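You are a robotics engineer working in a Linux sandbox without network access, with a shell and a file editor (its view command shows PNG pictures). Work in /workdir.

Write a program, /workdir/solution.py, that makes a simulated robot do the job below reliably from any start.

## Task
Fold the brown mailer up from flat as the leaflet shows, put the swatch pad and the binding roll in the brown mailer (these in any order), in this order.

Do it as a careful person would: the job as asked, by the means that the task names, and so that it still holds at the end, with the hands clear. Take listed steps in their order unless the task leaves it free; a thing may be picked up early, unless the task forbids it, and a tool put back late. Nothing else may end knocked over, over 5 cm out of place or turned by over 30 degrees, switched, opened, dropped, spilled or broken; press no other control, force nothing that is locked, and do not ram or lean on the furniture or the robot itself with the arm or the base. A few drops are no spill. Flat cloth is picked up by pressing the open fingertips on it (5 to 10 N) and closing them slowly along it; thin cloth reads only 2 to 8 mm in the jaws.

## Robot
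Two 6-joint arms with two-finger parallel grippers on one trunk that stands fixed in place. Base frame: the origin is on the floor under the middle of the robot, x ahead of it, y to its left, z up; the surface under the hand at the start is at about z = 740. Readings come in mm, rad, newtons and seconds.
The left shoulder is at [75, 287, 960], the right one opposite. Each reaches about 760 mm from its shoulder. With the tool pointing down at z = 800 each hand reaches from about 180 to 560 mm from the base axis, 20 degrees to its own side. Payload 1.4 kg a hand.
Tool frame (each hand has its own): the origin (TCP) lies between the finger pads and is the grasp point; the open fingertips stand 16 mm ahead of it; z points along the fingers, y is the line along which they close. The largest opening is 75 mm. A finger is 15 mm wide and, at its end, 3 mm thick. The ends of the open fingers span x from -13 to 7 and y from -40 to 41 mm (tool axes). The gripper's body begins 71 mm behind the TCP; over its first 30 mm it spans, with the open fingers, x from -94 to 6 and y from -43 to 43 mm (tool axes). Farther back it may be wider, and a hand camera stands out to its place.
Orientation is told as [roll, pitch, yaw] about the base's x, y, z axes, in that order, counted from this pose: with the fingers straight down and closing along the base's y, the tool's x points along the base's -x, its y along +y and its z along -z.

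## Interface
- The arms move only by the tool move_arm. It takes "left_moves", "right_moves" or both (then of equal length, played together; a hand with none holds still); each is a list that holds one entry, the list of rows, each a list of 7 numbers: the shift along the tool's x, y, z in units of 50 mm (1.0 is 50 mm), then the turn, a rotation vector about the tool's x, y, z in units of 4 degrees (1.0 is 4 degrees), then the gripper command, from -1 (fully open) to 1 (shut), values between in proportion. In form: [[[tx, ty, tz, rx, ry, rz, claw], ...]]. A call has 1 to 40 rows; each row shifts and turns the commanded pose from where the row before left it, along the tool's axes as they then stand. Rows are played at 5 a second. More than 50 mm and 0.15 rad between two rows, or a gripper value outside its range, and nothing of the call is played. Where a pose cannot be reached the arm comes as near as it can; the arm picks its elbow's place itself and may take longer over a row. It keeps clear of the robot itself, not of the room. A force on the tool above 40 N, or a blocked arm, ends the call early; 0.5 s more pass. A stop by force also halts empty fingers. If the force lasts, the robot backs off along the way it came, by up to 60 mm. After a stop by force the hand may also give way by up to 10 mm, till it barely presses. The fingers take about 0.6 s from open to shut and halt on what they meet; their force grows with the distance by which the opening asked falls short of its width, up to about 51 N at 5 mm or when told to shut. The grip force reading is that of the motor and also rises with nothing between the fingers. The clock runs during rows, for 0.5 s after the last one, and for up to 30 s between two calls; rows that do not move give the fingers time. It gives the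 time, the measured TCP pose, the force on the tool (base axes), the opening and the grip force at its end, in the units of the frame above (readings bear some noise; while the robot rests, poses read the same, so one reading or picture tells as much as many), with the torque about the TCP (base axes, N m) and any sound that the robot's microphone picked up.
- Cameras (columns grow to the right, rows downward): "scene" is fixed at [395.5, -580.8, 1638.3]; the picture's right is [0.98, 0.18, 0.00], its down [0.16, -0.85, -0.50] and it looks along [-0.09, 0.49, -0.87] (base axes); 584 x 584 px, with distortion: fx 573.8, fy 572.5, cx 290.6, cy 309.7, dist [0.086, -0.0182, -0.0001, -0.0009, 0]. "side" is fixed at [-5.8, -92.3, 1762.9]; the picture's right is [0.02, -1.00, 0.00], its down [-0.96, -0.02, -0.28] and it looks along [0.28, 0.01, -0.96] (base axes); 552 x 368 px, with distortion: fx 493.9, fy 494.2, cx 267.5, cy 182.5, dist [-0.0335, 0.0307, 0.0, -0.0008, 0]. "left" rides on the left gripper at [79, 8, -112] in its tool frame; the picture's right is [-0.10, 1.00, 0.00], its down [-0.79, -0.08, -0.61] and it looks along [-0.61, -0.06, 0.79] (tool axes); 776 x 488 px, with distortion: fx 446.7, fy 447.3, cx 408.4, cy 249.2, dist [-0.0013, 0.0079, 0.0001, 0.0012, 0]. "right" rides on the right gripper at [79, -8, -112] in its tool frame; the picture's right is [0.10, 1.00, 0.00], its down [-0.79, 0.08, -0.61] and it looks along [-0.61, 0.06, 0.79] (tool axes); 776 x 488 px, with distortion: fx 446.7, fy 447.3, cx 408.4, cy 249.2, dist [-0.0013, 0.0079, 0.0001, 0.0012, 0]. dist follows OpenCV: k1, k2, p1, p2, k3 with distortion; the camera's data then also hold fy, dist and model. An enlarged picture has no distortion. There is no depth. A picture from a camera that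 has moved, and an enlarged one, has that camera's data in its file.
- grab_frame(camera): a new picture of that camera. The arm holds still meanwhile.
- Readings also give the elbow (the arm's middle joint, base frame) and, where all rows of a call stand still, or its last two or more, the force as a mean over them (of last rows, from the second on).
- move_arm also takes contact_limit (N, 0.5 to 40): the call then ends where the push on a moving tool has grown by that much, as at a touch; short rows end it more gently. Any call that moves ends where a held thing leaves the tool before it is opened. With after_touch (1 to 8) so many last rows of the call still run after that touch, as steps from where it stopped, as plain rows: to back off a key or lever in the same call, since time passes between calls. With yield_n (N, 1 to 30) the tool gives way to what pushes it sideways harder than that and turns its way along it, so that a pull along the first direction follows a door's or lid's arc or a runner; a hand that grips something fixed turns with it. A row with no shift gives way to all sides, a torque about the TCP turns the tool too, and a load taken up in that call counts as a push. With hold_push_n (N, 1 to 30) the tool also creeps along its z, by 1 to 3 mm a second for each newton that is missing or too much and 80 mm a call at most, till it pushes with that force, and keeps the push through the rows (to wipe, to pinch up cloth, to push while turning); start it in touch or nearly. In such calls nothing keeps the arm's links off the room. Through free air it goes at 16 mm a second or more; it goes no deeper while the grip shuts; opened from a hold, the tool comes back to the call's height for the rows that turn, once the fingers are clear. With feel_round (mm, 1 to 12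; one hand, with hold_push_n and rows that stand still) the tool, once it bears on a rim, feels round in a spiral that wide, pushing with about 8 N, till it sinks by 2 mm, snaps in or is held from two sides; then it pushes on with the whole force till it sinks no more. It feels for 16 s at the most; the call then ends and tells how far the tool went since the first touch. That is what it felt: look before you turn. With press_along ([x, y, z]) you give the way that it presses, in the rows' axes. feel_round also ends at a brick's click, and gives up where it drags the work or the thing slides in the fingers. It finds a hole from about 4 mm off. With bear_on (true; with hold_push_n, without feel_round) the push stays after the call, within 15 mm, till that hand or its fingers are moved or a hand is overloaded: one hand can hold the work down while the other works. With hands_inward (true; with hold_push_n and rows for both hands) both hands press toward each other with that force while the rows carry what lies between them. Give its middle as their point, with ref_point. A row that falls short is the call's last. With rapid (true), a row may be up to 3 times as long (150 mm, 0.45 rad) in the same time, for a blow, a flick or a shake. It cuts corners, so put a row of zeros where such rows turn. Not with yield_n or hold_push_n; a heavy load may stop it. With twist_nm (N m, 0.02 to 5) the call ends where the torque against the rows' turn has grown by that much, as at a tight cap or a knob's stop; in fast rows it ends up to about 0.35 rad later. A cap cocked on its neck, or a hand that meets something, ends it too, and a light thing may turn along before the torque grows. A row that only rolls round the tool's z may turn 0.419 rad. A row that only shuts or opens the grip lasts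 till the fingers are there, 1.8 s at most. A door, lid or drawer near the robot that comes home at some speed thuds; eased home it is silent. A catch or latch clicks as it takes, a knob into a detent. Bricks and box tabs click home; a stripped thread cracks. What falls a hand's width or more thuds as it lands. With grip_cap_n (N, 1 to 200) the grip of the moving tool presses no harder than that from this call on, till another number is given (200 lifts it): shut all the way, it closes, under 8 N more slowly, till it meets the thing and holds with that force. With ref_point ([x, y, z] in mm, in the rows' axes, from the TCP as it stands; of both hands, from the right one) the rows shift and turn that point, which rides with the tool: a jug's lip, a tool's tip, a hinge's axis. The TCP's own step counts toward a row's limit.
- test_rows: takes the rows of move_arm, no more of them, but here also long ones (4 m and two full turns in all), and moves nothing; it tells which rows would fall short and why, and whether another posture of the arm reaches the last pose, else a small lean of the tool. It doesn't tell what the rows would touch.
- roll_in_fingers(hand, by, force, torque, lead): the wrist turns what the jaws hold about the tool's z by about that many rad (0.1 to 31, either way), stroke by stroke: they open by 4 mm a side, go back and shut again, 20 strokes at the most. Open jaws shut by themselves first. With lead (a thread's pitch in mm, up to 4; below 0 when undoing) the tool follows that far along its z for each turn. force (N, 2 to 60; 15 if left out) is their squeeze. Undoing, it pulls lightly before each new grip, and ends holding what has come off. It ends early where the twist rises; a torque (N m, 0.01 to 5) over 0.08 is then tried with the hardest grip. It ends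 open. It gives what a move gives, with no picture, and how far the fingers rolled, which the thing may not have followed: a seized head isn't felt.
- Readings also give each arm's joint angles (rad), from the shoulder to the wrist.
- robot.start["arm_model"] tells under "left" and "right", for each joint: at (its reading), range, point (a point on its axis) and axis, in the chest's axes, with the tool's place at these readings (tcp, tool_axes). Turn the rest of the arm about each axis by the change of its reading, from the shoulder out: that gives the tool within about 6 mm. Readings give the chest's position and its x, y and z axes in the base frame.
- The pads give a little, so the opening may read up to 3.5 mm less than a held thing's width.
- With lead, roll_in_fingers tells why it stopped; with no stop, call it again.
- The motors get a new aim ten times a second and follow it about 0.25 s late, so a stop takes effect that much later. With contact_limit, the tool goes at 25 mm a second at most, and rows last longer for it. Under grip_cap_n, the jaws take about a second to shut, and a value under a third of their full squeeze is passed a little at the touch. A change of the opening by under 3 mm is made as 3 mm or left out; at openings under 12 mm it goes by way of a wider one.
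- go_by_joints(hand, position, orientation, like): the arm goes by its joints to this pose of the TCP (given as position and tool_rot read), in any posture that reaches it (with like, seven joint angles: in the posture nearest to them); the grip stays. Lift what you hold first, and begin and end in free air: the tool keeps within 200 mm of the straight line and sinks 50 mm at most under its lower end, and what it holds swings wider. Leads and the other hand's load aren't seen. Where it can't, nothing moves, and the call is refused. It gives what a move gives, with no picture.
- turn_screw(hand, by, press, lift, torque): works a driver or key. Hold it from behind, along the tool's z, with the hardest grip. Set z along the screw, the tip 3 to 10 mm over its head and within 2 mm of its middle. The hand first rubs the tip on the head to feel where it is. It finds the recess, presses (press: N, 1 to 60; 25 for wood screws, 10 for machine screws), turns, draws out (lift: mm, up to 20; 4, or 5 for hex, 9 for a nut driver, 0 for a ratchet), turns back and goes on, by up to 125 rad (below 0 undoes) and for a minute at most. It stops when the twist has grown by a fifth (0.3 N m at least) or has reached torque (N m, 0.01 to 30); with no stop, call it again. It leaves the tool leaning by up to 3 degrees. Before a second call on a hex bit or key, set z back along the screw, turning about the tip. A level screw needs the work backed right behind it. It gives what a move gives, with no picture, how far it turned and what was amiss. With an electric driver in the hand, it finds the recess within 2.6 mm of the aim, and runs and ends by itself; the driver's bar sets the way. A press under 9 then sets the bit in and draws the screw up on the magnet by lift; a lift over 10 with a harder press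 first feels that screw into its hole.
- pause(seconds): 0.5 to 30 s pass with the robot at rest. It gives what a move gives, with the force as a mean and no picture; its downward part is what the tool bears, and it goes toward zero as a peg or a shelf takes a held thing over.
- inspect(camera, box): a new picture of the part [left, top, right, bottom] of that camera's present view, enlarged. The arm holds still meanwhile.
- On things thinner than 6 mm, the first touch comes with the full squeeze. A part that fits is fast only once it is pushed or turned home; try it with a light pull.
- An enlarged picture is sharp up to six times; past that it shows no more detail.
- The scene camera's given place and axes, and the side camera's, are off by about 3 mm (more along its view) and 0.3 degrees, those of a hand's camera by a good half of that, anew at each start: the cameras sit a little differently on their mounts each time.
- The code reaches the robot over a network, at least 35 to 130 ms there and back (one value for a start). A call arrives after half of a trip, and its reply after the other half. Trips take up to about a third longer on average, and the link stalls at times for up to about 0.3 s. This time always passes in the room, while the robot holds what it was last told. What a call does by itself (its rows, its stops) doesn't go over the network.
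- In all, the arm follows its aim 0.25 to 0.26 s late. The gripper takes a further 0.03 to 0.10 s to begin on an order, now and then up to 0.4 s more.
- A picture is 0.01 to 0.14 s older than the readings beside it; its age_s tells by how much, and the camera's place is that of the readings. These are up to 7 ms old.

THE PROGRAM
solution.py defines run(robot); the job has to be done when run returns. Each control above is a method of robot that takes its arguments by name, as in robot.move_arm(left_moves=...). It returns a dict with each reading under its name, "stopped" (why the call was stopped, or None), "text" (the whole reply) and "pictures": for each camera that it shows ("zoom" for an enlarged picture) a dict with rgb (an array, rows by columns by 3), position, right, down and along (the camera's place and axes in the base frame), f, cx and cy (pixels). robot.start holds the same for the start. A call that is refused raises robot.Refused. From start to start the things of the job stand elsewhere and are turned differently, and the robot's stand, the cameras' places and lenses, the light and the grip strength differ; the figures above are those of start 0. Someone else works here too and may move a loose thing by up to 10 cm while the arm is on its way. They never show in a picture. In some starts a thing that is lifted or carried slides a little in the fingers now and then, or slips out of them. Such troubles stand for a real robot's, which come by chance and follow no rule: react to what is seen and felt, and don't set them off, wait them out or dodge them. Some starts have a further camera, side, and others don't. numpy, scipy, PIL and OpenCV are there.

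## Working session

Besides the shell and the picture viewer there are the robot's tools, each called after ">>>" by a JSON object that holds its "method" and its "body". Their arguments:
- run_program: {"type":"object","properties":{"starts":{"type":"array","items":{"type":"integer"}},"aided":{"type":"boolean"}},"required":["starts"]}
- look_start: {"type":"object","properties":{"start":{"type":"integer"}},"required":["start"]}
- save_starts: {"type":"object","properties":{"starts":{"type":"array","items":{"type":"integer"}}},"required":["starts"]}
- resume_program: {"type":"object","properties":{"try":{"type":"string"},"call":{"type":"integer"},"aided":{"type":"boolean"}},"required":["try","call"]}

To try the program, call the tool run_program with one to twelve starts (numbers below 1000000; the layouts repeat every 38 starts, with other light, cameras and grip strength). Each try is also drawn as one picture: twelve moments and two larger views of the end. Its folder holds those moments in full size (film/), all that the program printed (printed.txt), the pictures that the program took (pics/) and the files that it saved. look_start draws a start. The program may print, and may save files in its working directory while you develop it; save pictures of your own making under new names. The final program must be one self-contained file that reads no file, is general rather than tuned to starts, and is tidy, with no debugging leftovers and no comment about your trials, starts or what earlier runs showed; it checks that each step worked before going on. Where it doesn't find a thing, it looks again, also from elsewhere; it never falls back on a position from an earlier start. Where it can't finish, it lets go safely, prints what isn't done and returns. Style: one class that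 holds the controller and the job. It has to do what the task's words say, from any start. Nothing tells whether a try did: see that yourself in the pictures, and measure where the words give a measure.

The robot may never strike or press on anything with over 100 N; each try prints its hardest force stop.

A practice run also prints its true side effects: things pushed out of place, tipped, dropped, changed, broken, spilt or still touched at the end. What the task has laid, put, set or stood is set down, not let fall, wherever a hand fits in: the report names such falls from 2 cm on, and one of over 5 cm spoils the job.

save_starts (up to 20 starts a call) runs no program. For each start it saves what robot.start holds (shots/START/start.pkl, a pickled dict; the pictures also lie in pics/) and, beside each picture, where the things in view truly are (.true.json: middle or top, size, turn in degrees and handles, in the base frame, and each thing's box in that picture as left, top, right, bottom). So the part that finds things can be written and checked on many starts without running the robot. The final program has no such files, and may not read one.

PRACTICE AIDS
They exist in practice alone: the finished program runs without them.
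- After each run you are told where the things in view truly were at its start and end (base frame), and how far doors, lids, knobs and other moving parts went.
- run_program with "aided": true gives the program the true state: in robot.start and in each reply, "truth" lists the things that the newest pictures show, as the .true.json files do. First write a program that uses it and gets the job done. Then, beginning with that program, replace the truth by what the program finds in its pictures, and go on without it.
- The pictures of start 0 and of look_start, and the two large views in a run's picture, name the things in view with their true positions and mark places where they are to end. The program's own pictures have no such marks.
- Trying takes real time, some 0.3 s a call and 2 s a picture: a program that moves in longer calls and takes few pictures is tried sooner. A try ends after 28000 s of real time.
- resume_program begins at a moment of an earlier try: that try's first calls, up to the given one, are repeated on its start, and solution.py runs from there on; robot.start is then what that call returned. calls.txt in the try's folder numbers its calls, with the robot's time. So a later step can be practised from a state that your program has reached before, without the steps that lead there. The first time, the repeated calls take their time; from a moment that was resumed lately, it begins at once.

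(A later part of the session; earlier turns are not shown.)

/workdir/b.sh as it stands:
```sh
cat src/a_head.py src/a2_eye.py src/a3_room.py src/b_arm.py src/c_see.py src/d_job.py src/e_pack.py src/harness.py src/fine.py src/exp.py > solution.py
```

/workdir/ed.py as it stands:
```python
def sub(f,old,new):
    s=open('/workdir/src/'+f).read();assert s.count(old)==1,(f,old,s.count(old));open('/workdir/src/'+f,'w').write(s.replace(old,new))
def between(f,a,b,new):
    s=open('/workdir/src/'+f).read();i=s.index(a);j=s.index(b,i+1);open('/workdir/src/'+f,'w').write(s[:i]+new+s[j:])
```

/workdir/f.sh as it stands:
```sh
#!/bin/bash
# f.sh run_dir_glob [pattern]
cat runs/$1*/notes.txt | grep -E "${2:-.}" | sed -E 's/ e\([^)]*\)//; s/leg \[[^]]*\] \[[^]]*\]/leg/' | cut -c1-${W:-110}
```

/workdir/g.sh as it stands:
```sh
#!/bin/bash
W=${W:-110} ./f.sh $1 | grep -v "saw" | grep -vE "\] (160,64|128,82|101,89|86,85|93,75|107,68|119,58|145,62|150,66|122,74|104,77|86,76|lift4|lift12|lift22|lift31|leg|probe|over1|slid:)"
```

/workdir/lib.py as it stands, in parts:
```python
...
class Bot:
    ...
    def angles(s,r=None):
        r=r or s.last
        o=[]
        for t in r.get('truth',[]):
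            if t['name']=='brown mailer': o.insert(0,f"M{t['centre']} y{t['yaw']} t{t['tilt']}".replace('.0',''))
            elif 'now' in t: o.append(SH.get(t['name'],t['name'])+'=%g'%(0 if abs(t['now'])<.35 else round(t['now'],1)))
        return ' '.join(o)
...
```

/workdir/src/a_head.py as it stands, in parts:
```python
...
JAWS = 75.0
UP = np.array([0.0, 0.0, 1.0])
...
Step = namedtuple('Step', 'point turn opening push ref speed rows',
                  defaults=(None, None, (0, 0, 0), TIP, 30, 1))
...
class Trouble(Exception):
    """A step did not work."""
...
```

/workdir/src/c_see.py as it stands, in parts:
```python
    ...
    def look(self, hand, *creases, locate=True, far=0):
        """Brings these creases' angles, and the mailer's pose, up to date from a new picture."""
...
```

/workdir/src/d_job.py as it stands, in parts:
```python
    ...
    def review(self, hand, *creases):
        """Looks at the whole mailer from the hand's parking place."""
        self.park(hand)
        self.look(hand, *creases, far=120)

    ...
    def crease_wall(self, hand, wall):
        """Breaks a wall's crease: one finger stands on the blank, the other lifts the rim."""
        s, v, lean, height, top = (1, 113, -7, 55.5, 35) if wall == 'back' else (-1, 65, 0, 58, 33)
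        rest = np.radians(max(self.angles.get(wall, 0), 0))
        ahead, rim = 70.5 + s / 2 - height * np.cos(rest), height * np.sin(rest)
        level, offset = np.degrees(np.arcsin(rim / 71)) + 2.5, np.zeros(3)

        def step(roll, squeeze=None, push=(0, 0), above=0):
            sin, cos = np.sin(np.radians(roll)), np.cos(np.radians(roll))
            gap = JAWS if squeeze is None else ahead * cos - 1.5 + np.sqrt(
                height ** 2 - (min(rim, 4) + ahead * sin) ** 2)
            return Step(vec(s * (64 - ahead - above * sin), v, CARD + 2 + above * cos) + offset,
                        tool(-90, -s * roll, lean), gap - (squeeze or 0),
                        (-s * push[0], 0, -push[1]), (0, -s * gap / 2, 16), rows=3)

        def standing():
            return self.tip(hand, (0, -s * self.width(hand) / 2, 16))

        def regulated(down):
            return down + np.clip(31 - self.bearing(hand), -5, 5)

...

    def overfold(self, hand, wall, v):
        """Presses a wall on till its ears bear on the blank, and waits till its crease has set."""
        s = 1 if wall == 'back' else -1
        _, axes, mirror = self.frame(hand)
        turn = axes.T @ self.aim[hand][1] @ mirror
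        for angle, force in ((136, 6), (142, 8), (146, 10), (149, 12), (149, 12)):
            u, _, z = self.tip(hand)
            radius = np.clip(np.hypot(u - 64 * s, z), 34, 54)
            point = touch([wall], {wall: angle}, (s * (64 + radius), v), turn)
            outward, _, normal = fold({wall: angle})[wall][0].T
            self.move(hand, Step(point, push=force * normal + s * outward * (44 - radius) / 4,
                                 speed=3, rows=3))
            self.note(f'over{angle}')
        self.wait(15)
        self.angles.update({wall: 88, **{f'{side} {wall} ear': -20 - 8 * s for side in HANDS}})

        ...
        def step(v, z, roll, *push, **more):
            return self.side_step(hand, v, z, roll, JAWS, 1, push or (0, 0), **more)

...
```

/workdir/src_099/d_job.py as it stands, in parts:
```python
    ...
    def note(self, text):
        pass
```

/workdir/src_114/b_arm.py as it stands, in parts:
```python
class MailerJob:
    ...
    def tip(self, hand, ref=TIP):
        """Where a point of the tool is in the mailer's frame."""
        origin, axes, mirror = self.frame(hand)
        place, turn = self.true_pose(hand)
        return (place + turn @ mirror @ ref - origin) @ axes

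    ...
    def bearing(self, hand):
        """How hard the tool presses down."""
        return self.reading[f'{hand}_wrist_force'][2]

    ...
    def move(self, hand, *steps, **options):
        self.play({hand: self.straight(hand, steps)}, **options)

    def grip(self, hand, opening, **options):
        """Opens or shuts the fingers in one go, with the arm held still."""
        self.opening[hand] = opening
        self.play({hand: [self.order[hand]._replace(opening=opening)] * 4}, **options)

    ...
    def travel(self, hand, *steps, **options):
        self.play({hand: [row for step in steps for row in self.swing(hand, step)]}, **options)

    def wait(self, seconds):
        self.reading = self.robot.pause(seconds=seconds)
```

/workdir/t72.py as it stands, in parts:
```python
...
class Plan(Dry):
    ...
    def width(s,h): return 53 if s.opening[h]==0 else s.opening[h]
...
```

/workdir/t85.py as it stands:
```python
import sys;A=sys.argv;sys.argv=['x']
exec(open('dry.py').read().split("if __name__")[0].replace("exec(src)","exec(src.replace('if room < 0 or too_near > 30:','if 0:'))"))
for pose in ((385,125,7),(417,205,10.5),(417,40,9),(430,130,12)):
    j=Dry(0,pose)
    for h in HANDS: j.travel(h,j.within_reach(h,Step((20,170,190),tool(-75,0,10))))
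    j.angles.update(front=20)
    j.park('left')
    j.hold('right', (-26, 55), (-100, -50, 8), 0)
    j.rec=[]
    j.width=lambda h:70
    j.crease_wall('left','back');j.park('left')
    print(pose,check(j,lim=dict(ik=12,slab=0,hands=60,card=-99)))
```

```bash
cd /workdir; W=140 ./f.sh 115_start0 | grep -v saw | sed -n '/stage 2/,$p' | head -30;  W=140 ./f.sh 115_start20 | grep -v saw | sed -n '/stage 2/,$p' | head -20
```

```text
== stage 2 at 104.0
[118] look26 n60 a0.93 : l(-88,63,86) F(-1,2,0) g74/0   
[120] down 2 [-50.4  70.    7.9]: l(-88,70,9) F(-2,0,28) g74/0   
[123] probe2.5 [-51.3  70.3   8.9]: l(-81,70,9) F(-1,-1,28) g58/0   
[125] probe1.3 [-52.4  70.2   8.4]: l(-82,70,8) F(-1,0,28) g58/0   
[128] probe0.1 [-53.7  69.6   8.4]: l(-84,70,8) F(2,0,29) g60/10  M[-3 -1  0] 
[130] probe-1.1 [-53.8  70.3   8.3]: l(-87,70,7) F(-3,-1,30) g66/20  M[-3 -1  0] 
[135] down 2 [-47.4  65.8   9.5]: l(-84,66,10) F(-1,-1,27) g73/0   
[138] probe2.5 [-48.1  67.7   8.8]: l(-77,68,9) F(0,0,30) g58/0   
[140] probe1.3 [-48.7  67.    9.5]: l(-78,67,9) F(0,1,29) g58/0  M[-3  0  0] 
[143] probe0.1 [-50.1  66.9   8.4]: l(-80,67,8) F(1,-1,28) g59/5  M[-3  0  0] 
[145] TROUBLE a move ended early (stopped in row 2 (left hand): the force on the tool passed its limit at 40 N (the readings are from after 
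[150] look27 n197 a0.97 front:-1/0: l(-68,223,145) F(2,0,1) g60/0   
[150] RETRY front: l(-68,223,145) F(2,0,1) g60/0   
[154] look28 n47 a0.98 : l(-90,66,83) F(-1,1,1) g75/0   
[159] TROUBLE a move ended early (stopped in row 10 (left hand): the force on the tool passed its limit at 44 N (the readings are from after
[164] look29 n227 a0.97 front:0/0: l(-73,220,147) F(-2,0,-1) g75/0   
[164] RETRY front: l(-73,220,147) F(-2,0,-1) g75/0   
[168] look30 n58 a0.94 : l(-90,64,86) F(1,-1,-1) g75/0   
[171] down 3 [-55.8  69.3   6.9]: l(-93,69,9) F(0,-1,30) g74/0   
[176] down 3 [-51.8  67.2   7. ]: l(-89,67,9) F(0,1,30) g75/0   
[178] probe2.7 [-52.9  68.1   7.3]: l(-82,68,8) F(0,0,29) g58/0   
[180] probe1.5 [-53.6  68.    7.6]: l(-83,68,8) F(-1,0,28) g58/0   
[183] probe0.3 [-54.8  67.5   7.5]: l(-84,68,8) F(1,0,29) g59/0  M[-3  0  0] 
[185] probe-0.9 [-55.7  67.6   7.5]: l(-86,68,7) F(0,0,29) g60/5  M[-4 -1  0] 
[188] probe-2.1 [-55.8  67.4   7.8]: l(-89,67,7) F(-2,0,30) g66/20  M[-4 -1  0] 
[192] down 3 [-50.2  63.7   7.4]: l(-87,64,9) F(0,1,28) g73/0  M[-4  0  0] 
[196] down 3 [-47.4  65.9   7.7]: l(-84,66,10) F(0,0,29) g73/0  M[-5  1  0] 
[199] probe2.7 [-48.1  66.    7.9]: l(-77,66,9) F(0,0,28) g58/0  M[-5  1  0] 
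[201] probe1.5 [-49.7  65.8   7.6]: l(-79,66,8) F(1,0,28) g59/0  M[-6  0  0] 
== stage 2 at 136.4
[150] look28 n42 a0.90 : l(-88,61,86) F(-1,2,0) g75/0  M[-1 -3  0] 
[153] down 2 [-51.1  67.8   6.1]: l(-89,68,7) F(-2,0,29) g75/0  M[-1 -3  0] 
[155] probe2.5 [-51.4  69.    6.9]: l(-81,69,7) F(-2,-1,26) g58/0  M[-1 -4  0] 
[158] probe1.3 [-51.4  67.8   7.4]: l(-80,68,7) F(-2,1,27) g58/0  M[-2 -4  0] 
[160] probe0.1 [-54.3  69.5   6.2]: l(-84,70,6) F(0,0,28) g60/8  M[-2 -4  0] 
[163] TROUBLE a move ended early (stopped in row 6 (left hand): the force on the tool passed its limit at 40 N (the readings are from after 
[169] look29 n196 a0.82 front:-1/0: l(-71,225,145) F(-1,0,-1) g58/0   
[169] RETRY front: l(-71,225,145) F(-1,0,-1) g58/0   
[173] look30 n40 a0.93 : l(-88,62,84) F(0,0,0) g75/0  M[ 0 -3  0] 
[176] down 2 [-55.4  69.6   4.5]: l(-93,70,7) F(-2,0,30) g75/0  M[ 0 -3  0] 
[181] down 2 [-51.9  66.1   4.6]: l(-89,66,7) F(-2,2,29) g75/0   
[183] probe2.5 [-52.8  66.3   4.9]: l(-82,67,6) F(-1,0,28) g58/0  M[-1 -3  0] 
[186] probe1.3 [-53.1  66.7   4.5]: l(-82,67,5) F(-1,1,28) g58/0  M[-2 -3  0] 
[188] probe0.1 [-54.7  66.7   4.4]: l(-84,67,4) F(0,0,29) g59/6  M[-3 -3  0] 
[191] probe-1.1 [-55.3  66.6   4.3]: l(-88,67,4) F(0,-1,33) g64/10  M[-3 -3  0] 
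[195] down 2 [-49.6  64.9   4.9]: l(-87,65,7) F(-1,0,28) g74/0  M[-5 -1  0] 
[200] down 2 [-46.6  65.3   4.6]: l(-84,65,7) F(-2,0,28) g74/0  M[-5 -1  0] 
[202] probe2.5 [-47.3  65.9   5.2]: l(-76,66,6) F(0,1,29) g58/0  M[-5 -1  0] 
[205] TROUBLE a move ended early (stopped in row 7 (left hand): the force on the tool passed its limit at 40 N (the readings are from after 
```

```bash
cd /workdir; W=110 ./f.sh 114_start0 | grep -v saw | sed -n '/stage 2/,$p' | head -11; W=110 ./f.sh 114_start31 | grep -v saw | sed -n '/stage 2/,/stage 3/p' | grep -E "down|probe"; for s in 11 31; do echo; W=130 ./f.sh 115_start$s | grep -v saw | sed -n '/stage 2/,/stage 3/p'; done
```

```text
== stage 2 at 112.8
[124] look28 n60 a0.96 : l(-87,63,87) F(2,-1,0) g75/0   
[127] down 2 [-49.   66.4   7.2]: l(-86,66,8) F(-1,0,29) g74/0   
[131] down 2 [-50.4  67.2   8.1]: l(-88,67,9) F(-1,0,27) g74/0   
[134] probe2.5 [-51.2  68.5   7.7]: l(-81,69,8) F(0,-1,28) g59/0   
[136] probe1.3 [-52.1  67.2   7.7]: l(-82,67,7) F(0,0,29) g60/0  M[-3 -2  0] 
[138] probe0.1 [-53.7  67.5   7.2]: l(-84,68,7) F(0,1,27) g60/2  M[-4 -2  0] 
[141] probe-1.1 [-51.7  67.7   7.5]: l(-85,68,6) F(-3,-1,28) g66/18  M[-4 -2  0] 
[143] probe-2.3 [-52.7  68.    7.2]: l(-86,68,5) F(-3,-1,29) g66/18  M[-4 -2  0] 
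[144] roll5 [-56.2  67.2   6.3]: l(-89,67,9) F(-5,0,30) g66/17 front=9 M[-4 -2  0] 
[146] roll12 [-59.8  67.4   6.4]: l(-92,67,14) F(-5,-1,33) g66/15 front=17 M[-4 -2  0] 
[129] down 2 [-55.3  65.4   2.9]: l(-93,65,5) F(-1,0,21) g75/0   
[133] down 2 [-53.4  64.2   2.8]: l(-91,64,5) F(2,-2,21) g75/0   
[136] probe2.5 [-55.2  66.4   1.9]: l(-85,66,3) F(-1,-1,25) g59/0   
[138] probe1.3 [-55.9  65.8   2. ]: l(-85,66,3) F(0,-1,25) g59/0   
[140] probe0.1 [-55.9  66.1   1.7]: l(-86,66,2) F(-1,0,26) g59/0   
[143] probe-1.1 [-58.5  65.8   2. ]: l(-88,66,2) F(1,0,24) g60/1   
[145] probe-2.3 [-58.   66.6   1.6]: l(-91,67,1) F(-3,-3,27) g67/16   
[148] probe-3.5 [-58.9  66.3   1.4]: l(-92,66,1) F(-4,-2,27) g67/16   
[172] down 2 [ 47.7 112.5   3.7]: l(85,112,5) F(0,1,23) g75/0   
[174] probe2.5 [ 47.  113.9   3.3]: l(76,114,4) F(0,-1,28) g59/0   
[176] probe1.3 [ 48.4 114.6   3.5]: l(78,115,4) F(0,-1,27) g60/0   
[179] probe0.1 [ 48.  113.9   3.7]: l(82,114,3) F(2,0,26) g68/16   
[181] probe-1.1 [ 46.9 113.8   3.5]: l(81,114,2) F(3,0,27) g68/17   

== stage 2 at 182.7
[199] look29 n70 a0.94 : l(-86,65,88) F(1,1,1) g75/0   
[202] down 2 [-53.1  69.4   5.2]: l(-90,69,7) F(-1,0,26) g75/0   
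[205] probe2.5 [-55.3  71.7   4.8]: l(-84,72,6) F(-1,1,27) g58/0   
[207] probe1.3 [-54.8  71.7   4.9]: l(-84,72,5) F(-2,-1,26) g58/0  M[-2 -2  0] 
[210] probe0.1 [-56.1  71.5   5.1]: l(-86,72,5) F(-1,1,26) g60/1  M[-3 -2  0] 
[212] probe-1.1 [-56.   72.    4.4]: l(-90,72,4) F(-3,-2,29) g69/20  M[-3 -3  0] 
[215] probe-2.3 [-54.7  71.    5. ]: l(-89,71,4) F(-2,-1,27) g68/19  M[-3 -3  0] 
[216] roll5 [-58.   70.9   5.2]: l(-92,71,9) F(-5,0,29) g68/18 front=8 M[-3 -3  0] 
[218] roll12 [-60.4  71.1   5.6]: l(-93,71,13) F(-5,-2,32) g68/15 front=17 M[-3 -3  0] 
[220] roll19 [-62.9  70.3   6.7]: l(-94,70,19) F(-7,-2,34) g67/14 front=26 M[-3 -3  0] 
[221] roll26 [-62.6  68.7   9.4]: l(-84,69,20) F(-5,1,29) g48/0 front=9 M[-3 -3  0] 
[233] look30 n240 a0.97 front:7/9: l(-68,222,148) F(0,0,0) g75/0   
[233] RETRY front: l(-68,222,148) F(0,0,0) g75/0   
[237] look31 n62 a0.96 : l(-78,63,89) F(0,0,0) g75/0   
[240] down 9 [-52.1  67.7   5.4]: l(-89,68,11) F(-2,-1,24) g74/0   
[242] probe8.5 [-54.1  68.4   5.3]: l(-84,68,10) F(-1,0,27) g60/0  M[-1 -2  0] 
[245] probe7.3 [-54.   67.6   5.2]: l(-83,68,9) F(-2,0,28) g59/0  M[-2 -2  0] 
[249] TROUBLE a move ended early (stopped in row 9 (left hand): the force on the tool passed its limit at 40 N (the readings are f
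[255] look32 n226 a0.96 front:5/7: l(-69,222,145) F(-2,-1,0) g58/0   
[255] RETRY front: l(-69,222,145) F(-2,-1,0) g58/0   
[258] look33 n67 a0.96 : l(-79,63,87) F(0,0,1) g75/0   
[261] down 7 [-55.3  66.8   4.1]: l(-92,67,9) F(-1,1,28) g74/0   
[266] down 7 [-51.   64.7   4.7]: l(-88,65,9) F(-2,0,28) g74/0   
[268] probe6.8 [-52.1  65.3   5.5]: l(-80,65,9) F(-1,0,26) g57/0   
[272] probe5.6 [-53.8  65.4   4.9]: l(-82,66,8) F(-2,0,28) g57/0  M[-3 -2  0] 
[274] probe4.4 [-53.9  66.7   2.9]: l(-90,67,6) F(-3,-1,29) g72/14  M[-3 -2  0] 
[276] probe3.2 [-53.1  66.3   3.4]: l(-89,66,6) F(-3,0,29) g72/14  M[-3 -2  0] 
[279] probe2.0 [-52.5  66.3   3.8]: l(-88,66,6) F(-3,0,27) g72/14  M[-3 -2  0] 
[281] roll8 [-55.5  65.9   4.7]: l(-90,66,11) F(-6,-1,31) g71/14 front=15 M[-3 -2  0] 
[283] roll14 [-56.7  65.3   5.9]: l(-90,65,16) F(-5,-3,33) g70/13 front=22 M[-3 -2  0] 
[284] roll21 [-57.8  64.7   7.5]: l(-90,64,21) F(-4,-3,31) g69/15 front=30 M[-3 -2  0] 
[286] roll27 [-58.7  63.6   9.2]: l(-88,63,26) F(-4,-2,29) g68/10 front=38 M[-3 -2  0] 
[287] roll33 [-60.3  63.   11.2]: l(-87,63,31) F(-5,-1,32) g67/11 front=46 M[-3 -2  0] 
[299] look34 n242 a0.97 front:22/22: l(-69,220,146) F(0,-1,-1) g75/0 front=22  
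[312] hold: r(-23,50,3) F(0,-3,11) g0/34   
[314] hold: r(-23,49,2) F(-2,1,17) g0/35   
[316] look35 n85 a0.94 : l(81,110,83) F(-3,0,0) g75/0   
[319] down 2 [ 44.3 114.4   6.2]: l(82,114,7) F(0,-1,27) g75/0   
[324] down 2 [ 48.7 115.3   6.3]: l(86,115,7) F(1,0,28) g75/0   
[326] probe2.5 [ 47.9 115.7   6.4]: l(78,116,6) F(0,0,31) g60/0   
[329] probe1.3 [ 49.4 116.9   6.4]: l(80,117,6) F(-3,-1,30) g60/5   
[336] probe0.1 [ 48.4 116.8   5.7]: l(81,117,5) F(0,-1,31) g64/18   
[341] down 2 [ 43.4 113.1   6.3]: l(81,113,7) F(-1,0,30) g75/0   
[344] probe2.5 [ 43.6 114.6   6.3]: l(73,115,7) F(0,0,30) g60/0   
[346] probe1.3 [ 45.3 115.3   6.5]: l(76,115,6) F(-1,-2,28) g60/4   
[358] probe0.1 [ 43.4 114.9   6.2]: l(79,115,6) F(0,-1,28) g71/18   
[371] probe-1.1 [ 43.2 115.1   6.1]: l(78,115,5) F(2,0,28) g71/19   
[372] roll6 [ 42.7 115.    2.9]: l(78,114,6) F(5,2,30) g70/17 back=10  
[374] roll13 [ 44.5 115.6   2.9]: l(78,115,11) F(4,0,29) g70/15 back=19  
[375] roll21 [ 44.3 116.4   3.3]: l(76,116,15) F(3,0,35) g68/13 Lbe=2 back=28  
[377] roll28 [ 45.5 116.4   3.7]: l(75,116,19) F(0,0,32) g67/12 back=37  
[379] roll35 [ 45.8 117.4   5.3]: l(66,118,18) F(-1,0,26) g47/0 back=10  
[387] look36 n66 a0.92 back:8/10: l(64,112,88) F(0,0,0) g75/0   
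[387] RETRY back: l(64,112,88) F(0,0,0) g75/0   
[389] look37 n63 a0.90 : l(73,112,87) F(-1,-1,-1) g75/0   
[392] down 9 [ 44.6 115.8   5.5]: l(81,116,10) F(-1,-1,29) g74/0   
[396] down 9 [ 47.8 115.7   5.8]: l(85,116,11) F(-2,0,29) g74/0 lid=-2  
[404] probe8.7 [ 46.3 115.2   5.6]: l(80,115,10) F(-1,-1,30) g68/14   
[411] probe7.5 [ 46.4 116.6   5.2]: l(80,116,9) F(-1,-1,30) g68/14   
[415] down 9 [ 46.4 111.9   5.7]: l(83,112,11) F(0,0,30) g73/0 back=11  
[418] probe8.7 [ 59.5 112.5   5.5]: l(89,112,11) F(-1,0,27) g59/0   
[422] down 9 [ 42.3 113.8   5.1]: l(79,114,10) F(-1,1,30) g75/0   
[426] probe8.7 [ 42.6 114.8   5.9]: l(72,115,9) F(-2,0,30) g59/0 Lbe=0 back=9  
[428] probe7.5 [ 42.8 114.9   6.1]: l(72,115,9) F(-2,0,30) g58/0   
[441] probe6.3 [ 42.7 114.6   6.2]: l(79,114,10) F(-1,0,27) g73/14   
[453] probe5.1 [ 42.9 115.    6.4]: l(79,115,9) F(1,-1,26) g73/15   
[465] probe3.9 [ 40.8 115.3   5.4]: l(77,115,8) F(0,0,28) g73/14 back=7  
[466] roll10 [ 41.9 115.    2.1]: l(78,115,8) F(2,1,30) g72/14 back=15  
[468] roll16 [ 41.6 115.5   3.1]: l(76,115,13) F(3,1,33) g72/12 back=23  
[470] roll23 [ 42.4 115.2   3.5]: l(67,116,13) F(0,0,32) g52/0 back=11  
[479] look38 n62 a0.91 back:11/11: l(60,110,89) F(0,0,0) g75/0   
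== stage 3 at 478.7

== stage 2 at 107.3
[123] look26 n67 a0.95 : l(-86,66,86) F(-1,2,0) g75/0   
[126] down 2 [-56.5  63.3   1.8]: l(-94,63,4) F(0,-1,19) g75/0   
[130] down 2 [-52.8  64.6   2. ]: l(-90,65,4) F(0,-2,19) g75/0   
[132] probe2.5 [-54.4  64.4   2. ]: l(-83,64,3) F(1,-1,21) g58/0   
[135] probe1.3 [-56.3  64.9   1.4]: l(-85,65,3) F(0,-2,24) g58/0  M[-3  0  0] 
[137] probe0.1 [-56.9  64.8   1.4]: l(-86,65,2) F(0,-1,23) g58/0  M[-3  0  0] 
[140] probe-1.1 [-60.1  65.2   0.8]: l(-90,65,1) F(1,-2,27) g59/7  M[-3  0  0] 
[144] down 2 [-57.1  65.4   2. ]: l(-94,65,5) F(1,-1,21) g74/0  M[-4  0  0] 
[146] probe2.5 [-60.   65.9   1.5]: l(-89,66,3) F(1,-1,23) g59/0  M[-5  0  0] 
[149] probe1.3 [-60.8  66.1   1.7]: l(-90,66,3) F(0,0,24) g58/0  M[-6  0  1] 
[151] probe0.1 [-62.5  66.3   1.4]: l(-91,66,2) F(-1,-1,24) g58/0  M[-7  0  1] 
[154] probe-1.1 [-63.4  65.9   1.5]: l(-93,66,2) F(0,-1,24) g58/2  M[-8  0  1] 
[156] probe-2.3 [-62.5  66.8   0.9]: l(-97,67,1) F(-4,-3,25) g70/17  M[-7  0  1] 
[159] probe-3.5 [-63.7  67.7  -0.1]: l(-98,68,0) F(-4,-3,29) g70/17  M[-8  0  1] 
[160] roll4 [-62.1  67.8   1.8]: l(-96,68,6) F(-4,-3,29) g69/18 front=10 M[-8  1  1] 
[162] roll11 [-61.6  69.4   3.3]: l(-95,69,11) F(-5,-3,28) g68/16 front=19 M[-8  1  1] 
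[164] roll18 [-62.7  70.3   3.9]: l(-94,70,16) F(-7,0,32) g67/12 front=27 M[-7  0  1] 
[165] roll26 [-62.7  71.3   5.3]: l(-92,71,21) F(-7,-1,29) g66/11 front=36 M[-7  1  1] 
[167] roll33 [-64.3  72.4   6.6]: l(-90,72,25) F(-6,-1,30) g64/10 front=44 M[-7  1  1] 
[178] look27 n233 a0.97 front:20/21: l(-67,220,150) F(3,0,0) g75/0 front=21  
[192] hold: r(-20,52,7) F(-2,1,16) g0/45   
[194] look28 n75 a0.93 : l(82,111,85) F(-3,2,0) g75/0   
[197] down 2 [ 46.2 111.4   2.6]: l(84,111,4) F(-1,1,22) g75/0   
[200] probe2.5 [ 45.8 111.7   2.5]: l(76,112,3) F(1,-1,25) g61/0   
[203] probe1.3 [ 47.  112.4   2.5]: l(76,113,2) F(-2,0,25) g59/2   
[206] probe0.1 [ 49.4 112.8   2.7]: l(79,113,2) F(-3,0,25) g59/6   
[214] probe-1.1 [ 45.7 112.    2.2]: l(80,112,1) F(1,-1,26) g68/16   
[221] probe-2.3 [ 49.3 112.7   2.5]: l(82,113,1) F(1,-1,28) g66/16   
[226] down 2 [ 43.4 113.3   2.5]: l(81,113,4) F(2,-1,22) g75/0   
[228] probe2.5 [ 43.3 115.1   2.4]: l(74,115,3) F(1,-1,26) g61/0   
[231] probe1.3 [ 43.6 114.6   2.6]: l(73,115,3) F(-2,0,26) g59/0   
[235] probe0.1 [ 45.3 115.2   2.7]: l(75,116,2) F(-2,0,26) g59/5   
[247] probe-1.1 [ 43.5 114.5   2.1]: l(79,115,1) F(2,-1,27) g71/17   
[259] probe-2.3 [ 43.8 115.    2.3]: l(79,115,1) F(2,-2,27) g71/17   
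[260] roll5 [ 42.4 112.6   1.1]: l(78,113,4) F(6,0,28) g71/18 back=9 Lbe=5  
[262] roll13 [ 41.8 112.   -1. ]: l(76,112,6) F(6,0,29) g70/17 back=17 Lbe=11  
[264] roll20 [ 41.2 112.   -2.7]: l(65,113,5) F(3,1,29) g51/0 back=4 Lbe=-0  
[272] look29 n87 a0.89 back:3/4: l(59,115,89) F(0,0,-1) g75/0   
[272] RETRY back: l(59,115,89) F(0,0,-1) g75/0   
[274] look30 n68 a0.91 : l(80,111,87) F(-3,2,-2) g75/0   
[277] down 5 [ 44.1 110.6   2.4]: l(81,111,5) F(-1,0,23) g74/0   
[281] down 5 [ 49.  113.    2.7]: l(86,113,5) F(1,-2,22) g74/0   
[284] probe4.6 [ 49.1 114.    2.1]: l(78,114,4) F(0,0,28) g58/0   
[292] probe3.4 [ 48.2 113.7   2. ]: l(81,114,3) F(1,-1,26) g67/16   
[297] down 5 [ 46.8 113.8   2. ]: l(84,114,5) F(1,0,23) g75/0   
[299] probe4.6 [ 47.4 114.7   2.4]: l(77,115,4) F(0,0,27) g59/0   
[302] probe3.4 [ 47.2 115.    2.4]: l(77,115,3) F(-1,-1,27) g59/0   
[310] probe2.2 [ 46.3 114.3   1.8]: l(80,114,3) F(2,-1,27) g68/16   
[317] probe1.0 [ 48.3 114.8   2.4]: l(82,115,3) F(0,0,27) g67/17   
[322] down 5 [ 43.7 113.    2.2]: l(80,113,5) F(-1,1,22) g73/0   
[324] probe4.6 [ 43.3 115.1   1.6]: l(73,115,3) F(1,-2,28) g59/0   
[327] probe3.4 [ 43.4 114.7   1.8]: l(73,115,3) F(0,-1,28) g59/0   
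[330] probe2.2 [ 44.1 114.7   2.5]: l(74,115,3) F(1,-2,25) g59/0 back=2  
[342] probe1.0 [ 42.1 114.9   1.9]: l(78,115,3) F(2,-1,28) g72/16 back=4  
[354] probe-0.2 [ 42.9 115.    1.9]: l(79,115,2) F(1,-2,28) g72/17   
[355] roll7 [ 40.7 113.   -1.4]: l(76,113,3) F(3,0,29) g71/17 back=12 Lbe=2  
[357] roll14 [ 41.3 111.7  -2.7]: l(75,112,5) F(5,0,30) g70/16 back=20 Lbe=8  
[359] roll21 [ 41.1 111.9  -2.4]: l(65,113,6) F(4,0,29) g50/0 back=4 Lbe=-0  
[367] look31 n87 a0.89 back:3/4: l(56,116,90) F(1,-1,-1) g75/0   
[367] RETRY back: l(56,116,90) F(1,-1,-1) g75/0   
[370] look32 n70 a0.94 : l(77,115,87) F(-4,1,0) g75/0   
[372] down 5 [ 44.6 111.5   2.2]: l(82,112,5) F(0,1,24) g75/0   
[376] down 5 [ 47.3 113.7   2.3]: l(85,114,5) F(2,-2,22) g75/0   
[379] probe4.6 [ 47.  114.8   2.1]: l(76,115,4) F(1,-2,27) g59/0   
[382] probe3.4 [ 47.3 114.4   2.4]: l(78,115,3) F(0,0,27) g61/0   
[394] probe2.2 [ 45.8 114.9   1.7]: l(80,115,3) F(1,-2,27) g69/17   
[402] probe1.0 [ 46.2 115.4   1.4]: l(80,116,2) F(0,-2,27) g68/16   
[403] roll8 [ 44.1 112.4  -1. ]: l(78,112,3) F(4,0,30) g68/17 back=12 Lbe=2  
[405] roll15 [ 44.4 111.8  -3. ]: l(77,112,5) F(3,1,30) g67/16 back=20 Lbe=8  
[406] roll21 [ 43.7 111.7  -3.3]: l(75,112,8) F(5,-1,33) g66/10 back=28 Lbe=12  
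[408] roll28 [ 45.  111.9  -3.2]: l(67,113,8) F(1,0,28) g50/0 back=5 Lbe=-0  
[417] look33 n84 a0.89 back:4/5: l(63,118,89) F(1,-1,0) g75/0   
[417] RETRY back: l(63,118,89) F(1,-1,0) g75/0   
[418] look34 n64 a0.95 : l(74,115,87) F(-3,3,0) g75/0   
[421] down 5 [ 41.9 112.    2.1]: l(79,112,5) F(2,-2,24) g75/0   
[426] down 5 [ 49.5 114.4   2. ]: l(87,115,5) F(0,1,24) g75/0   
[428] probe5.3 [ 48.8 115.8   1.5]: l(78,116,3) F(1,-1,27) g58/0   
[436] probe4.1 [ 48.5 115.3   1.5]: l(81,115,4) F(1,0,26) g66/15   
[440] down 5 [ 44.3 113.5   2.1]: l(82,113,5) F(2,-1,24) g75/0 back=7  
[444] probe5.3 [ 43.9 114.9   1.7]: l(73,115,4) F(0,0,28) g58/0   
[447] probe4.1 [ 44.6 114.5   2.2]: l(74,115,4) F(0,0,28) g59/0 back=4  
[459] probe2.9 [ 44.  114.2   2.4]: l(79,114,4) F(1,-1,26) g71/14   
[471] probe1.7 [ 43.9 114.9   2.1]: l(79,115,3) F(1,-1,27) g71/13   
[483] probe0.5 [ 43.9 115.    2.1]: l(79,115,2) F(1,-1,27) g71/14   
[484] roll7 [ 41.3 112.9  -1. ]: l(76,113,3) F(5,0,30) g71/11 back=13  
[486] roll14 [ 41.5 111.6  -2.3]: l(75,111,5) F(5,-1,28) g70/13 back=21 Lbe=4  
[488] roll21 [ 40.9 111.2  -2.9]: l(73,111,9) F(6,0,31) g68/12 back=30 Lbe=10  
[489] roll28 [ 42.1 110.5  -3.4]: l(71,110,12) F(5,-2,34) g66/10 back=39  
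[491] roll35 [ 45.5 109.1  -3.2]: l(71,109,14) F(5,-1,28) g62/7 back=46  
[500] look35 n52 a0.95 back:14/15: l(61,118,89) F(1,0,0) g75/0 back=15 Lbe=-1  
== stage 3 at 499.5
```

```bash
cd /workdir; cat > e.py <<'EOF'
from ed import *
between('d_job.py',"        def regulated(down):","    def overfold",'''        def regulated(down, wanted):
            return down + np.clip(wanted - self.bearing(hand), -5, 5)

        def feel_for_rim(down):
            """Dips the far finger bit by bit till it catches; gives the roll and the opening."""
            catches = 0
            for roll in np.arange(level, level - 11, -1.2):
                stood = standing()
                self.move(hand, step(roll, None, (0, down)), step(roll, 9, (0, down)),
                          step(roll, 9, (0, down))._replace(rows=2), grip_cap_n=15)
                self.note(f'probe{roll:.1f} {standing()}')
                caught = self.width(hand) * (self.width(hand) > self.opening[hand] + 2.5
                                             and self.reading[f'{hand}_finger_force'] > 8)
                catches += caught > 0
                if catches == 2 + (rim > 3) or s * (standing() - stood)[0] > 4.5:
                    break
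            return roll, caught

        self.travel(hand, step(level, above=80))
        self.look(hand)
        spot = step(level).point
        for attempt in range(8):
            self.move(hand, step(level, above=12), step(level)._replace(speed=4),
                      step(level, None, (0, 10)))
            down = 10 + np.clip(0.8 * (25 - self.bearing(hand)), -5, 14)
            self.move(hand, step(level, None, (0, down)))
            self.note(f'down {level:.0f} {standing()}')
            stood, down = standing(), regulated(down, 25)
            if abs(spot - stood)[0] < 2.5 and abs(spot - stood)[1] < 6:
                first, caught = feel_for_rim(down)
                if caught > 64.5:
                    break
                spot[0] = stood[0] - s * (5 if caught else 4 * (-1) ** attempt)
            self.move(hand, Step(self.tip(hand), None, self.width(hand) + 3, rows=3),
                      Step(self.tip(hand) + 12 * UP, speed=6))
            offset += 0.8 * (spot - stood) * (1, 1, 0)
        else:
            raise Trouble(f'the finger does not catch the rim of the {wall} wall')
        for roll in np.linspace(first, top, 8):
            down = regulated(down, 28)
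            self.move(hand, step(roll, 18, (min(6 + max(roll, 0) / 5, 10), down)), grip_cap_n=21)
            self.note(f'roll{roll:.0f} {standing()}')
            if self.width(hand) < 54:
                break
        self.wait(4)
        self.move(hand, step(roll, None, (0, 6)), step(15, None, (0, 3)), step(15, above=80))
        self.grip(hand, JAWS, grip_cap_n=200)
        self.angles[wall] = 14
        self.look(hand, wall, far=60) if wall == 'back' else self.review(hand, wall)

''')
sub('d_job.py',"ahead, rim = 70.5 + s / 2 - height","ahead, rim = 71 + s - height")
EOF
python3 e.py; sh b.sh; sed -i "s/j.crease_wall('left','back')/j.crease_wall('left','front')/; s/j.width=lambda h:70//; s/hands=60/hands=90/" t85.py; python3 t85.py;  W=125 ./g.sh 115_start11 | sed -n '/stage 3/,$p'
```

```text
(385, 125, 7) {('crease_wall<crease_wall', 'l', 'hands'): (np.float64(-11.527109387382168), '[-82,65,15]M'), ('feel_for_rim<crease_wall', 'l', 'hands'): (np.float64(-9.2334586125784), '[-82,65,16]M'), ('park<review', 'l', 'hands'): (np.float64(49.78776456296936), '[-59,82,100]F')}
(417, 205, 10.5) {('crease_wall<crease_wall', 'l', 'hands'): (np.float64(-11.52710938738214), '[-82,65,15]M'), ('feel_for_rim<crease_wall', 'l', 'hands'): (np.float64(-9.233458612578403), '[-82,65,16]M'), ('park<review', 'l', 'hands'): (np.float64(47.7275293107223), '[-60,81,98]F')}
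(417, 40, 9) {('crease_wall<crease_wall', 'l', 'hands'): (np.float64(-11.527109387382122), '[-82,65,15]M'), ('feel_for_rim<crease_wall', 'l', 'hands'): (np.float64(-9.2334586125784), '[-82,65,16]M'), ('park<review', 'l', 'hands'): (np.float64(49.39486551928225), '[-59,82,102]F')}
(430, 130, 12) {('crease_wall<crease_wall', 'l', 'hands'): (np.float64(-11.527109387382177), '[-82,65,15]M'), ('feel_for_rim<crease_wall', 'l', 'hands'): (np.float64(-9.233458612578437), '[-82,65,16]M'), ('park<review', 'l', 'hands'): (np.float64(48.82354236307725), '[-59,82,100]F')}
== stage 3 at 478.7
[482] look39 n156 a0.95 : l(-68,220,147) F(2,0,0) g75/0   
[489] under: l(229,101,39) F(-2,-2,0) g75/0   
[494] lift: l(-22,90,112) F(4,2,-1) g75/0 Lw=4 back=117 lid=7 M[-3  0  1] 
[504] look40 n0 a0.40 back:63/62: l(128,143,101) F(-2,-1,0) g75/0 Lw=2 back=62 lid=1  
== stage 4 at 503.5
[547] look41 n111 a0.85 back:91/90: l(5,209,146) F(2,2,0) g0/40 Lbe=-23 back=90 Rbe=-23 lid=1  
== stage 5 at 554.9
[564] hold: l(20,40,4) F(-8,2,34) g50/0 back=88 M[3 0 0] 
[565] hold: l(21,39,6) F(-6,3,27) g50/0  M[3 0 0] 
[566] hold: l(21,39,7) F(-9,2,23) g50/0  M[3 0 0] 
[567] hold: l(20,39,7) F(-7,2,16) g50/0  M[3 0 0] 
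[568] look42 n92 a0.93 front:22/22: r(-72,220,150) F(0,-1,0) g0/35   
[580] land 3.6: r(-136,67,1) F(-3,4,10) g0/34   
[586] under: r(-109,68,7) F(-4,2,0) g0/35  M[ 7 -1  1] 
[622] look43 n13 a0.15 front:84/25: r(-71,219,150) F(1,0,-1) g0/34 front=25 M[61  3  1] 
== stage 6 at 622.3
[630] look44 n13 a0.29 Rbe:-32/-23: r(46,159,134) F(-1,1,-1) g0/35  M[61  3  0] 
[635] behind: r(113,123,43) F(-3,2,1) g0/34  M[61  3  0] 
[660] held: r(45,65,25) F(-1,1,1) g0/34  M[61  3  0] 
[665] look45 n9 a0.21 Rbe:-6/-23: r(-1,156,117) F(2,-1,-1) g0/35  M[60  3  0] 
[670] look46 n81 a0.64 : r(-86,223,151) F(-1,1,0) g0/35  M[48  0  0] 
[670] RETRY right back ear: r(-86,223,151) F(-1,1,0) g0/35  M[48  0  0] 
[674] TROUBLE the mailer has moved: r(48,160,138) F(2,-2,0) g0/34  M[48  0  0] 
[683] look48 n76 a0.68 Rbe:37/-23: r(-70,220,150) F(-2,2,-1) g0/34  M[47 -1  0] 
[683] RETRY right back ear: r(-70,220,150) F(-2,2,-1) g0/34  M[47 -1  0] 
[688] look49 n12 a0.30 Rbe:-16/-23: r(46,159,134) F(3,-1,-1) g0/35  M[47 -1  0] 
[694] behind: r(108,132,42) F(0,1,0) g0/34  M[47 -1  0] 
[719] held: r(46,66,25) F(0,0,0) g0/35  M[47 -1  0] 
[724] look50 n6 a0.23 Rbe:-1/-23: r(-2,158,116) F(3,-1,-2) g0/34  M[47 -1  0] 
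[728] look51 n77 a0.71 : r(-69,219,149) F(-3,2,0) g0/35  M[47 -1  0] 
[728] RETRY right back ear: r(-69,219,149) F(-3,2,0) g0/35  M[47 -1  0] 
[732] TROUBLE the mailer has moved: r(47,161,135) F(0,0,0) g0/35  M[47 -1  0] 
[742] look53 n74 a0.70 Rbe:40/-23: r(-67,219,150) F(-3,2,-1) g0/34  M[47 -1  0] 
[742] RETRY right back ear: r(-67,219,150) F(-3,2,-1) g0/34  M[47 -1  0] 
EXC Trouble the crease of the right back ear panel does not stay folded ['fold_ears:1691', 'bend:1026']
[742] end: l(11,30,8) F(1,-1,5) g50/0  M[47 -1  0] 
[742] end: r(-67,219,150) F(-3,2,-1) g0/34  M[47 -1  0] 
```

```bash
cd /workdir; W=125 ./g.sh 115_start31 | sed -n '/stage 3/,$p'; python3 smoke.py 115_0 2 | tail -1
```

```text
== stage 3 at 499.5
[504] look36 n162 a0.96 : l(-74,221,147) F(2,-1,0) g75/0   
[510] under: l(223,102,45) F(-2,1,1) g75/0   
[516] lift: l(-28,94,112) F(0,0,0) g75/0 back=118 Lw=6 lid=7  
[524] look37 n1 a0.14 back:61/62: l(126,147,106) F(-1,0,2) g75/0 back=62 Lw=2 lid=1  
== stage 4 at 524.5
[568] look38 n25 a0.25 back:110/138: l(-2,212,149) F(3,0,0) g0/44 Rbe=-16 back=138 Lbe=-16 lid=3  
== stage 5 at 576.3
[586] hold: l(15,39,5) F(1,2,19) g50/0 back=87 lid=1  
[587] look39 n95 a0.85 front:21/21: r(-76,216,149) F(1,0,0) g0/45   
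[596] land 6.7: r(-137,68,4) F(-3,3,9) g0/44   
[602] under: r(-120,68,6) F(-7,3,2) g0/44 front=19  
[604] TROUBLE a move ended early (stopped in row 3 (right hand): the force on the tool passed its limit at 40 N (the readings
[610] look40 n91 a0.79 front:19/20: r(-72,219,152) F(-1,1,0) g0/45 front=20  
[610] RETRY front: r(-72,219,152) F(-1,1,0) g0/45   
[612] look41 n91 a0.77 front:19/20: r(-70,218,152) F(-3,0,0) g0/44   
[622] land 6.4: r(-136,68,4) F(-7,6,14) g0/45   
[628] under: r(-120,68,6) F(-8,3,2) g0/44   
[664] look42 n140 a0.84 front:88/73: r(-86,215,153) F(-2,1,0) g0/44 front=73  
== stage 6 at 663.5
[669] look43 n61 a0.85 Rbe:-16/-16: r(31,160,149) F(3,0,-1) g0/45   
[673] behind: r(90,134,58) F(-2,0,0) g0/44   
[697] held: r(37,66,16) F(0,1,0) g0/44   
[702] look44 n59 a0.74 Rbe:91/86: r(-9,157,104) F(1,-1,-1) g0/44 Rbe=86  
[707] look45 n138 a0.75 : r(-69,220,152) F(-4,1,0) g0/45 lid=-1  
[713] behind: r(-100,139,25) F(0,0,1) g0/44   
[738] held: r(-45,65,23) F(1,-1,0) g0/44   
[746] look46 n120 a0.77 Rfe:97/88: r(-70,219,154) F(0,1,0) g0/45 Rfe=88 M[ 2  0 -1] 
== stage 7 at 746.5
[763] hold: r(22,36,10) F(2,-1,12) g50/0  M[ 5  3 -1] 
[764] hold: r(21,36,8) F(-1,0,22) g50/0  M[ 5  3 -1] 
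[765] look47 n109 a0.75 : l(-78,217,148) F(-1,-1,0) g50/0  M[3 0 1] 
[768] look48 n52 a0.76 Lbe:-15/-16: l(39,172,145) F(2,-1,0) g0/44   
[773] behind: l(87,132,50) F(-1,1,2) g0/45 back=80  
[797] held: l(36,63,16) F(0,1,-1) g0/44   
[802] look49 n56 a0.70 Lbe:82/86: l(-25,167,86) F(0,0,-3) g0/44 Lbe=86  
[806] look50 n83 a0.72 : l(-73,221,148) F(1,0,-2) g0/45  M[ 3 -1  1] 
[813] behind: l(-111,137,24) F(0,1,1) g0/44  M[3 0 1] 
[836] held: l(-44,66,24) F(0,1,1) g0/45  M[ 3 -1  1] 
[843] look51 n79 a0.74 Lfe:97/87: l(-72,221,149) F(1,0,1) g0/44 Lfe=87 M[4 0 2] 
[861] look52 n104 a0.82 front:73/74: l(-70,223,150) F(-2,0,-1) g0/44 front=74  
[861] RETRY front: l(-70,223,150) F(-2,0,-1) g0/44   
[879] look53 n116 a0.80 front:71/74: l(-73,224,151) F(-2,1,-1) g0/44 front=74  
[879] RETRY front: l(-73,224,151) F(-2,1,-1) g0/44   
[897] look54 n124 a0.81 front:71/74: l(-74,221,151) F(-1,0,0) g0/45 front=74  
[897] RETRY front: l(-74,221,151) F(-1,0,0) g0/45   
[914] look55 n111 a0.80 front:71/74: l(-71,223,149) F(0,1,0) g0/44 front=74  
[914] RETRY front: l(-71,223,149) F(0,1,0) g0/44   
EXC Trouble the crease of the front panel does not stay folded ['fold_left_ears:1698', 'bend:1026']
[914] end: l(-71,223,149) F(0,1,0) g0/44   
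[914] end: r(16,39,8) F(-1,1,20) g50/0   
resume 115_start0 [['60', '104.0'], ['61', '104.1']]
```

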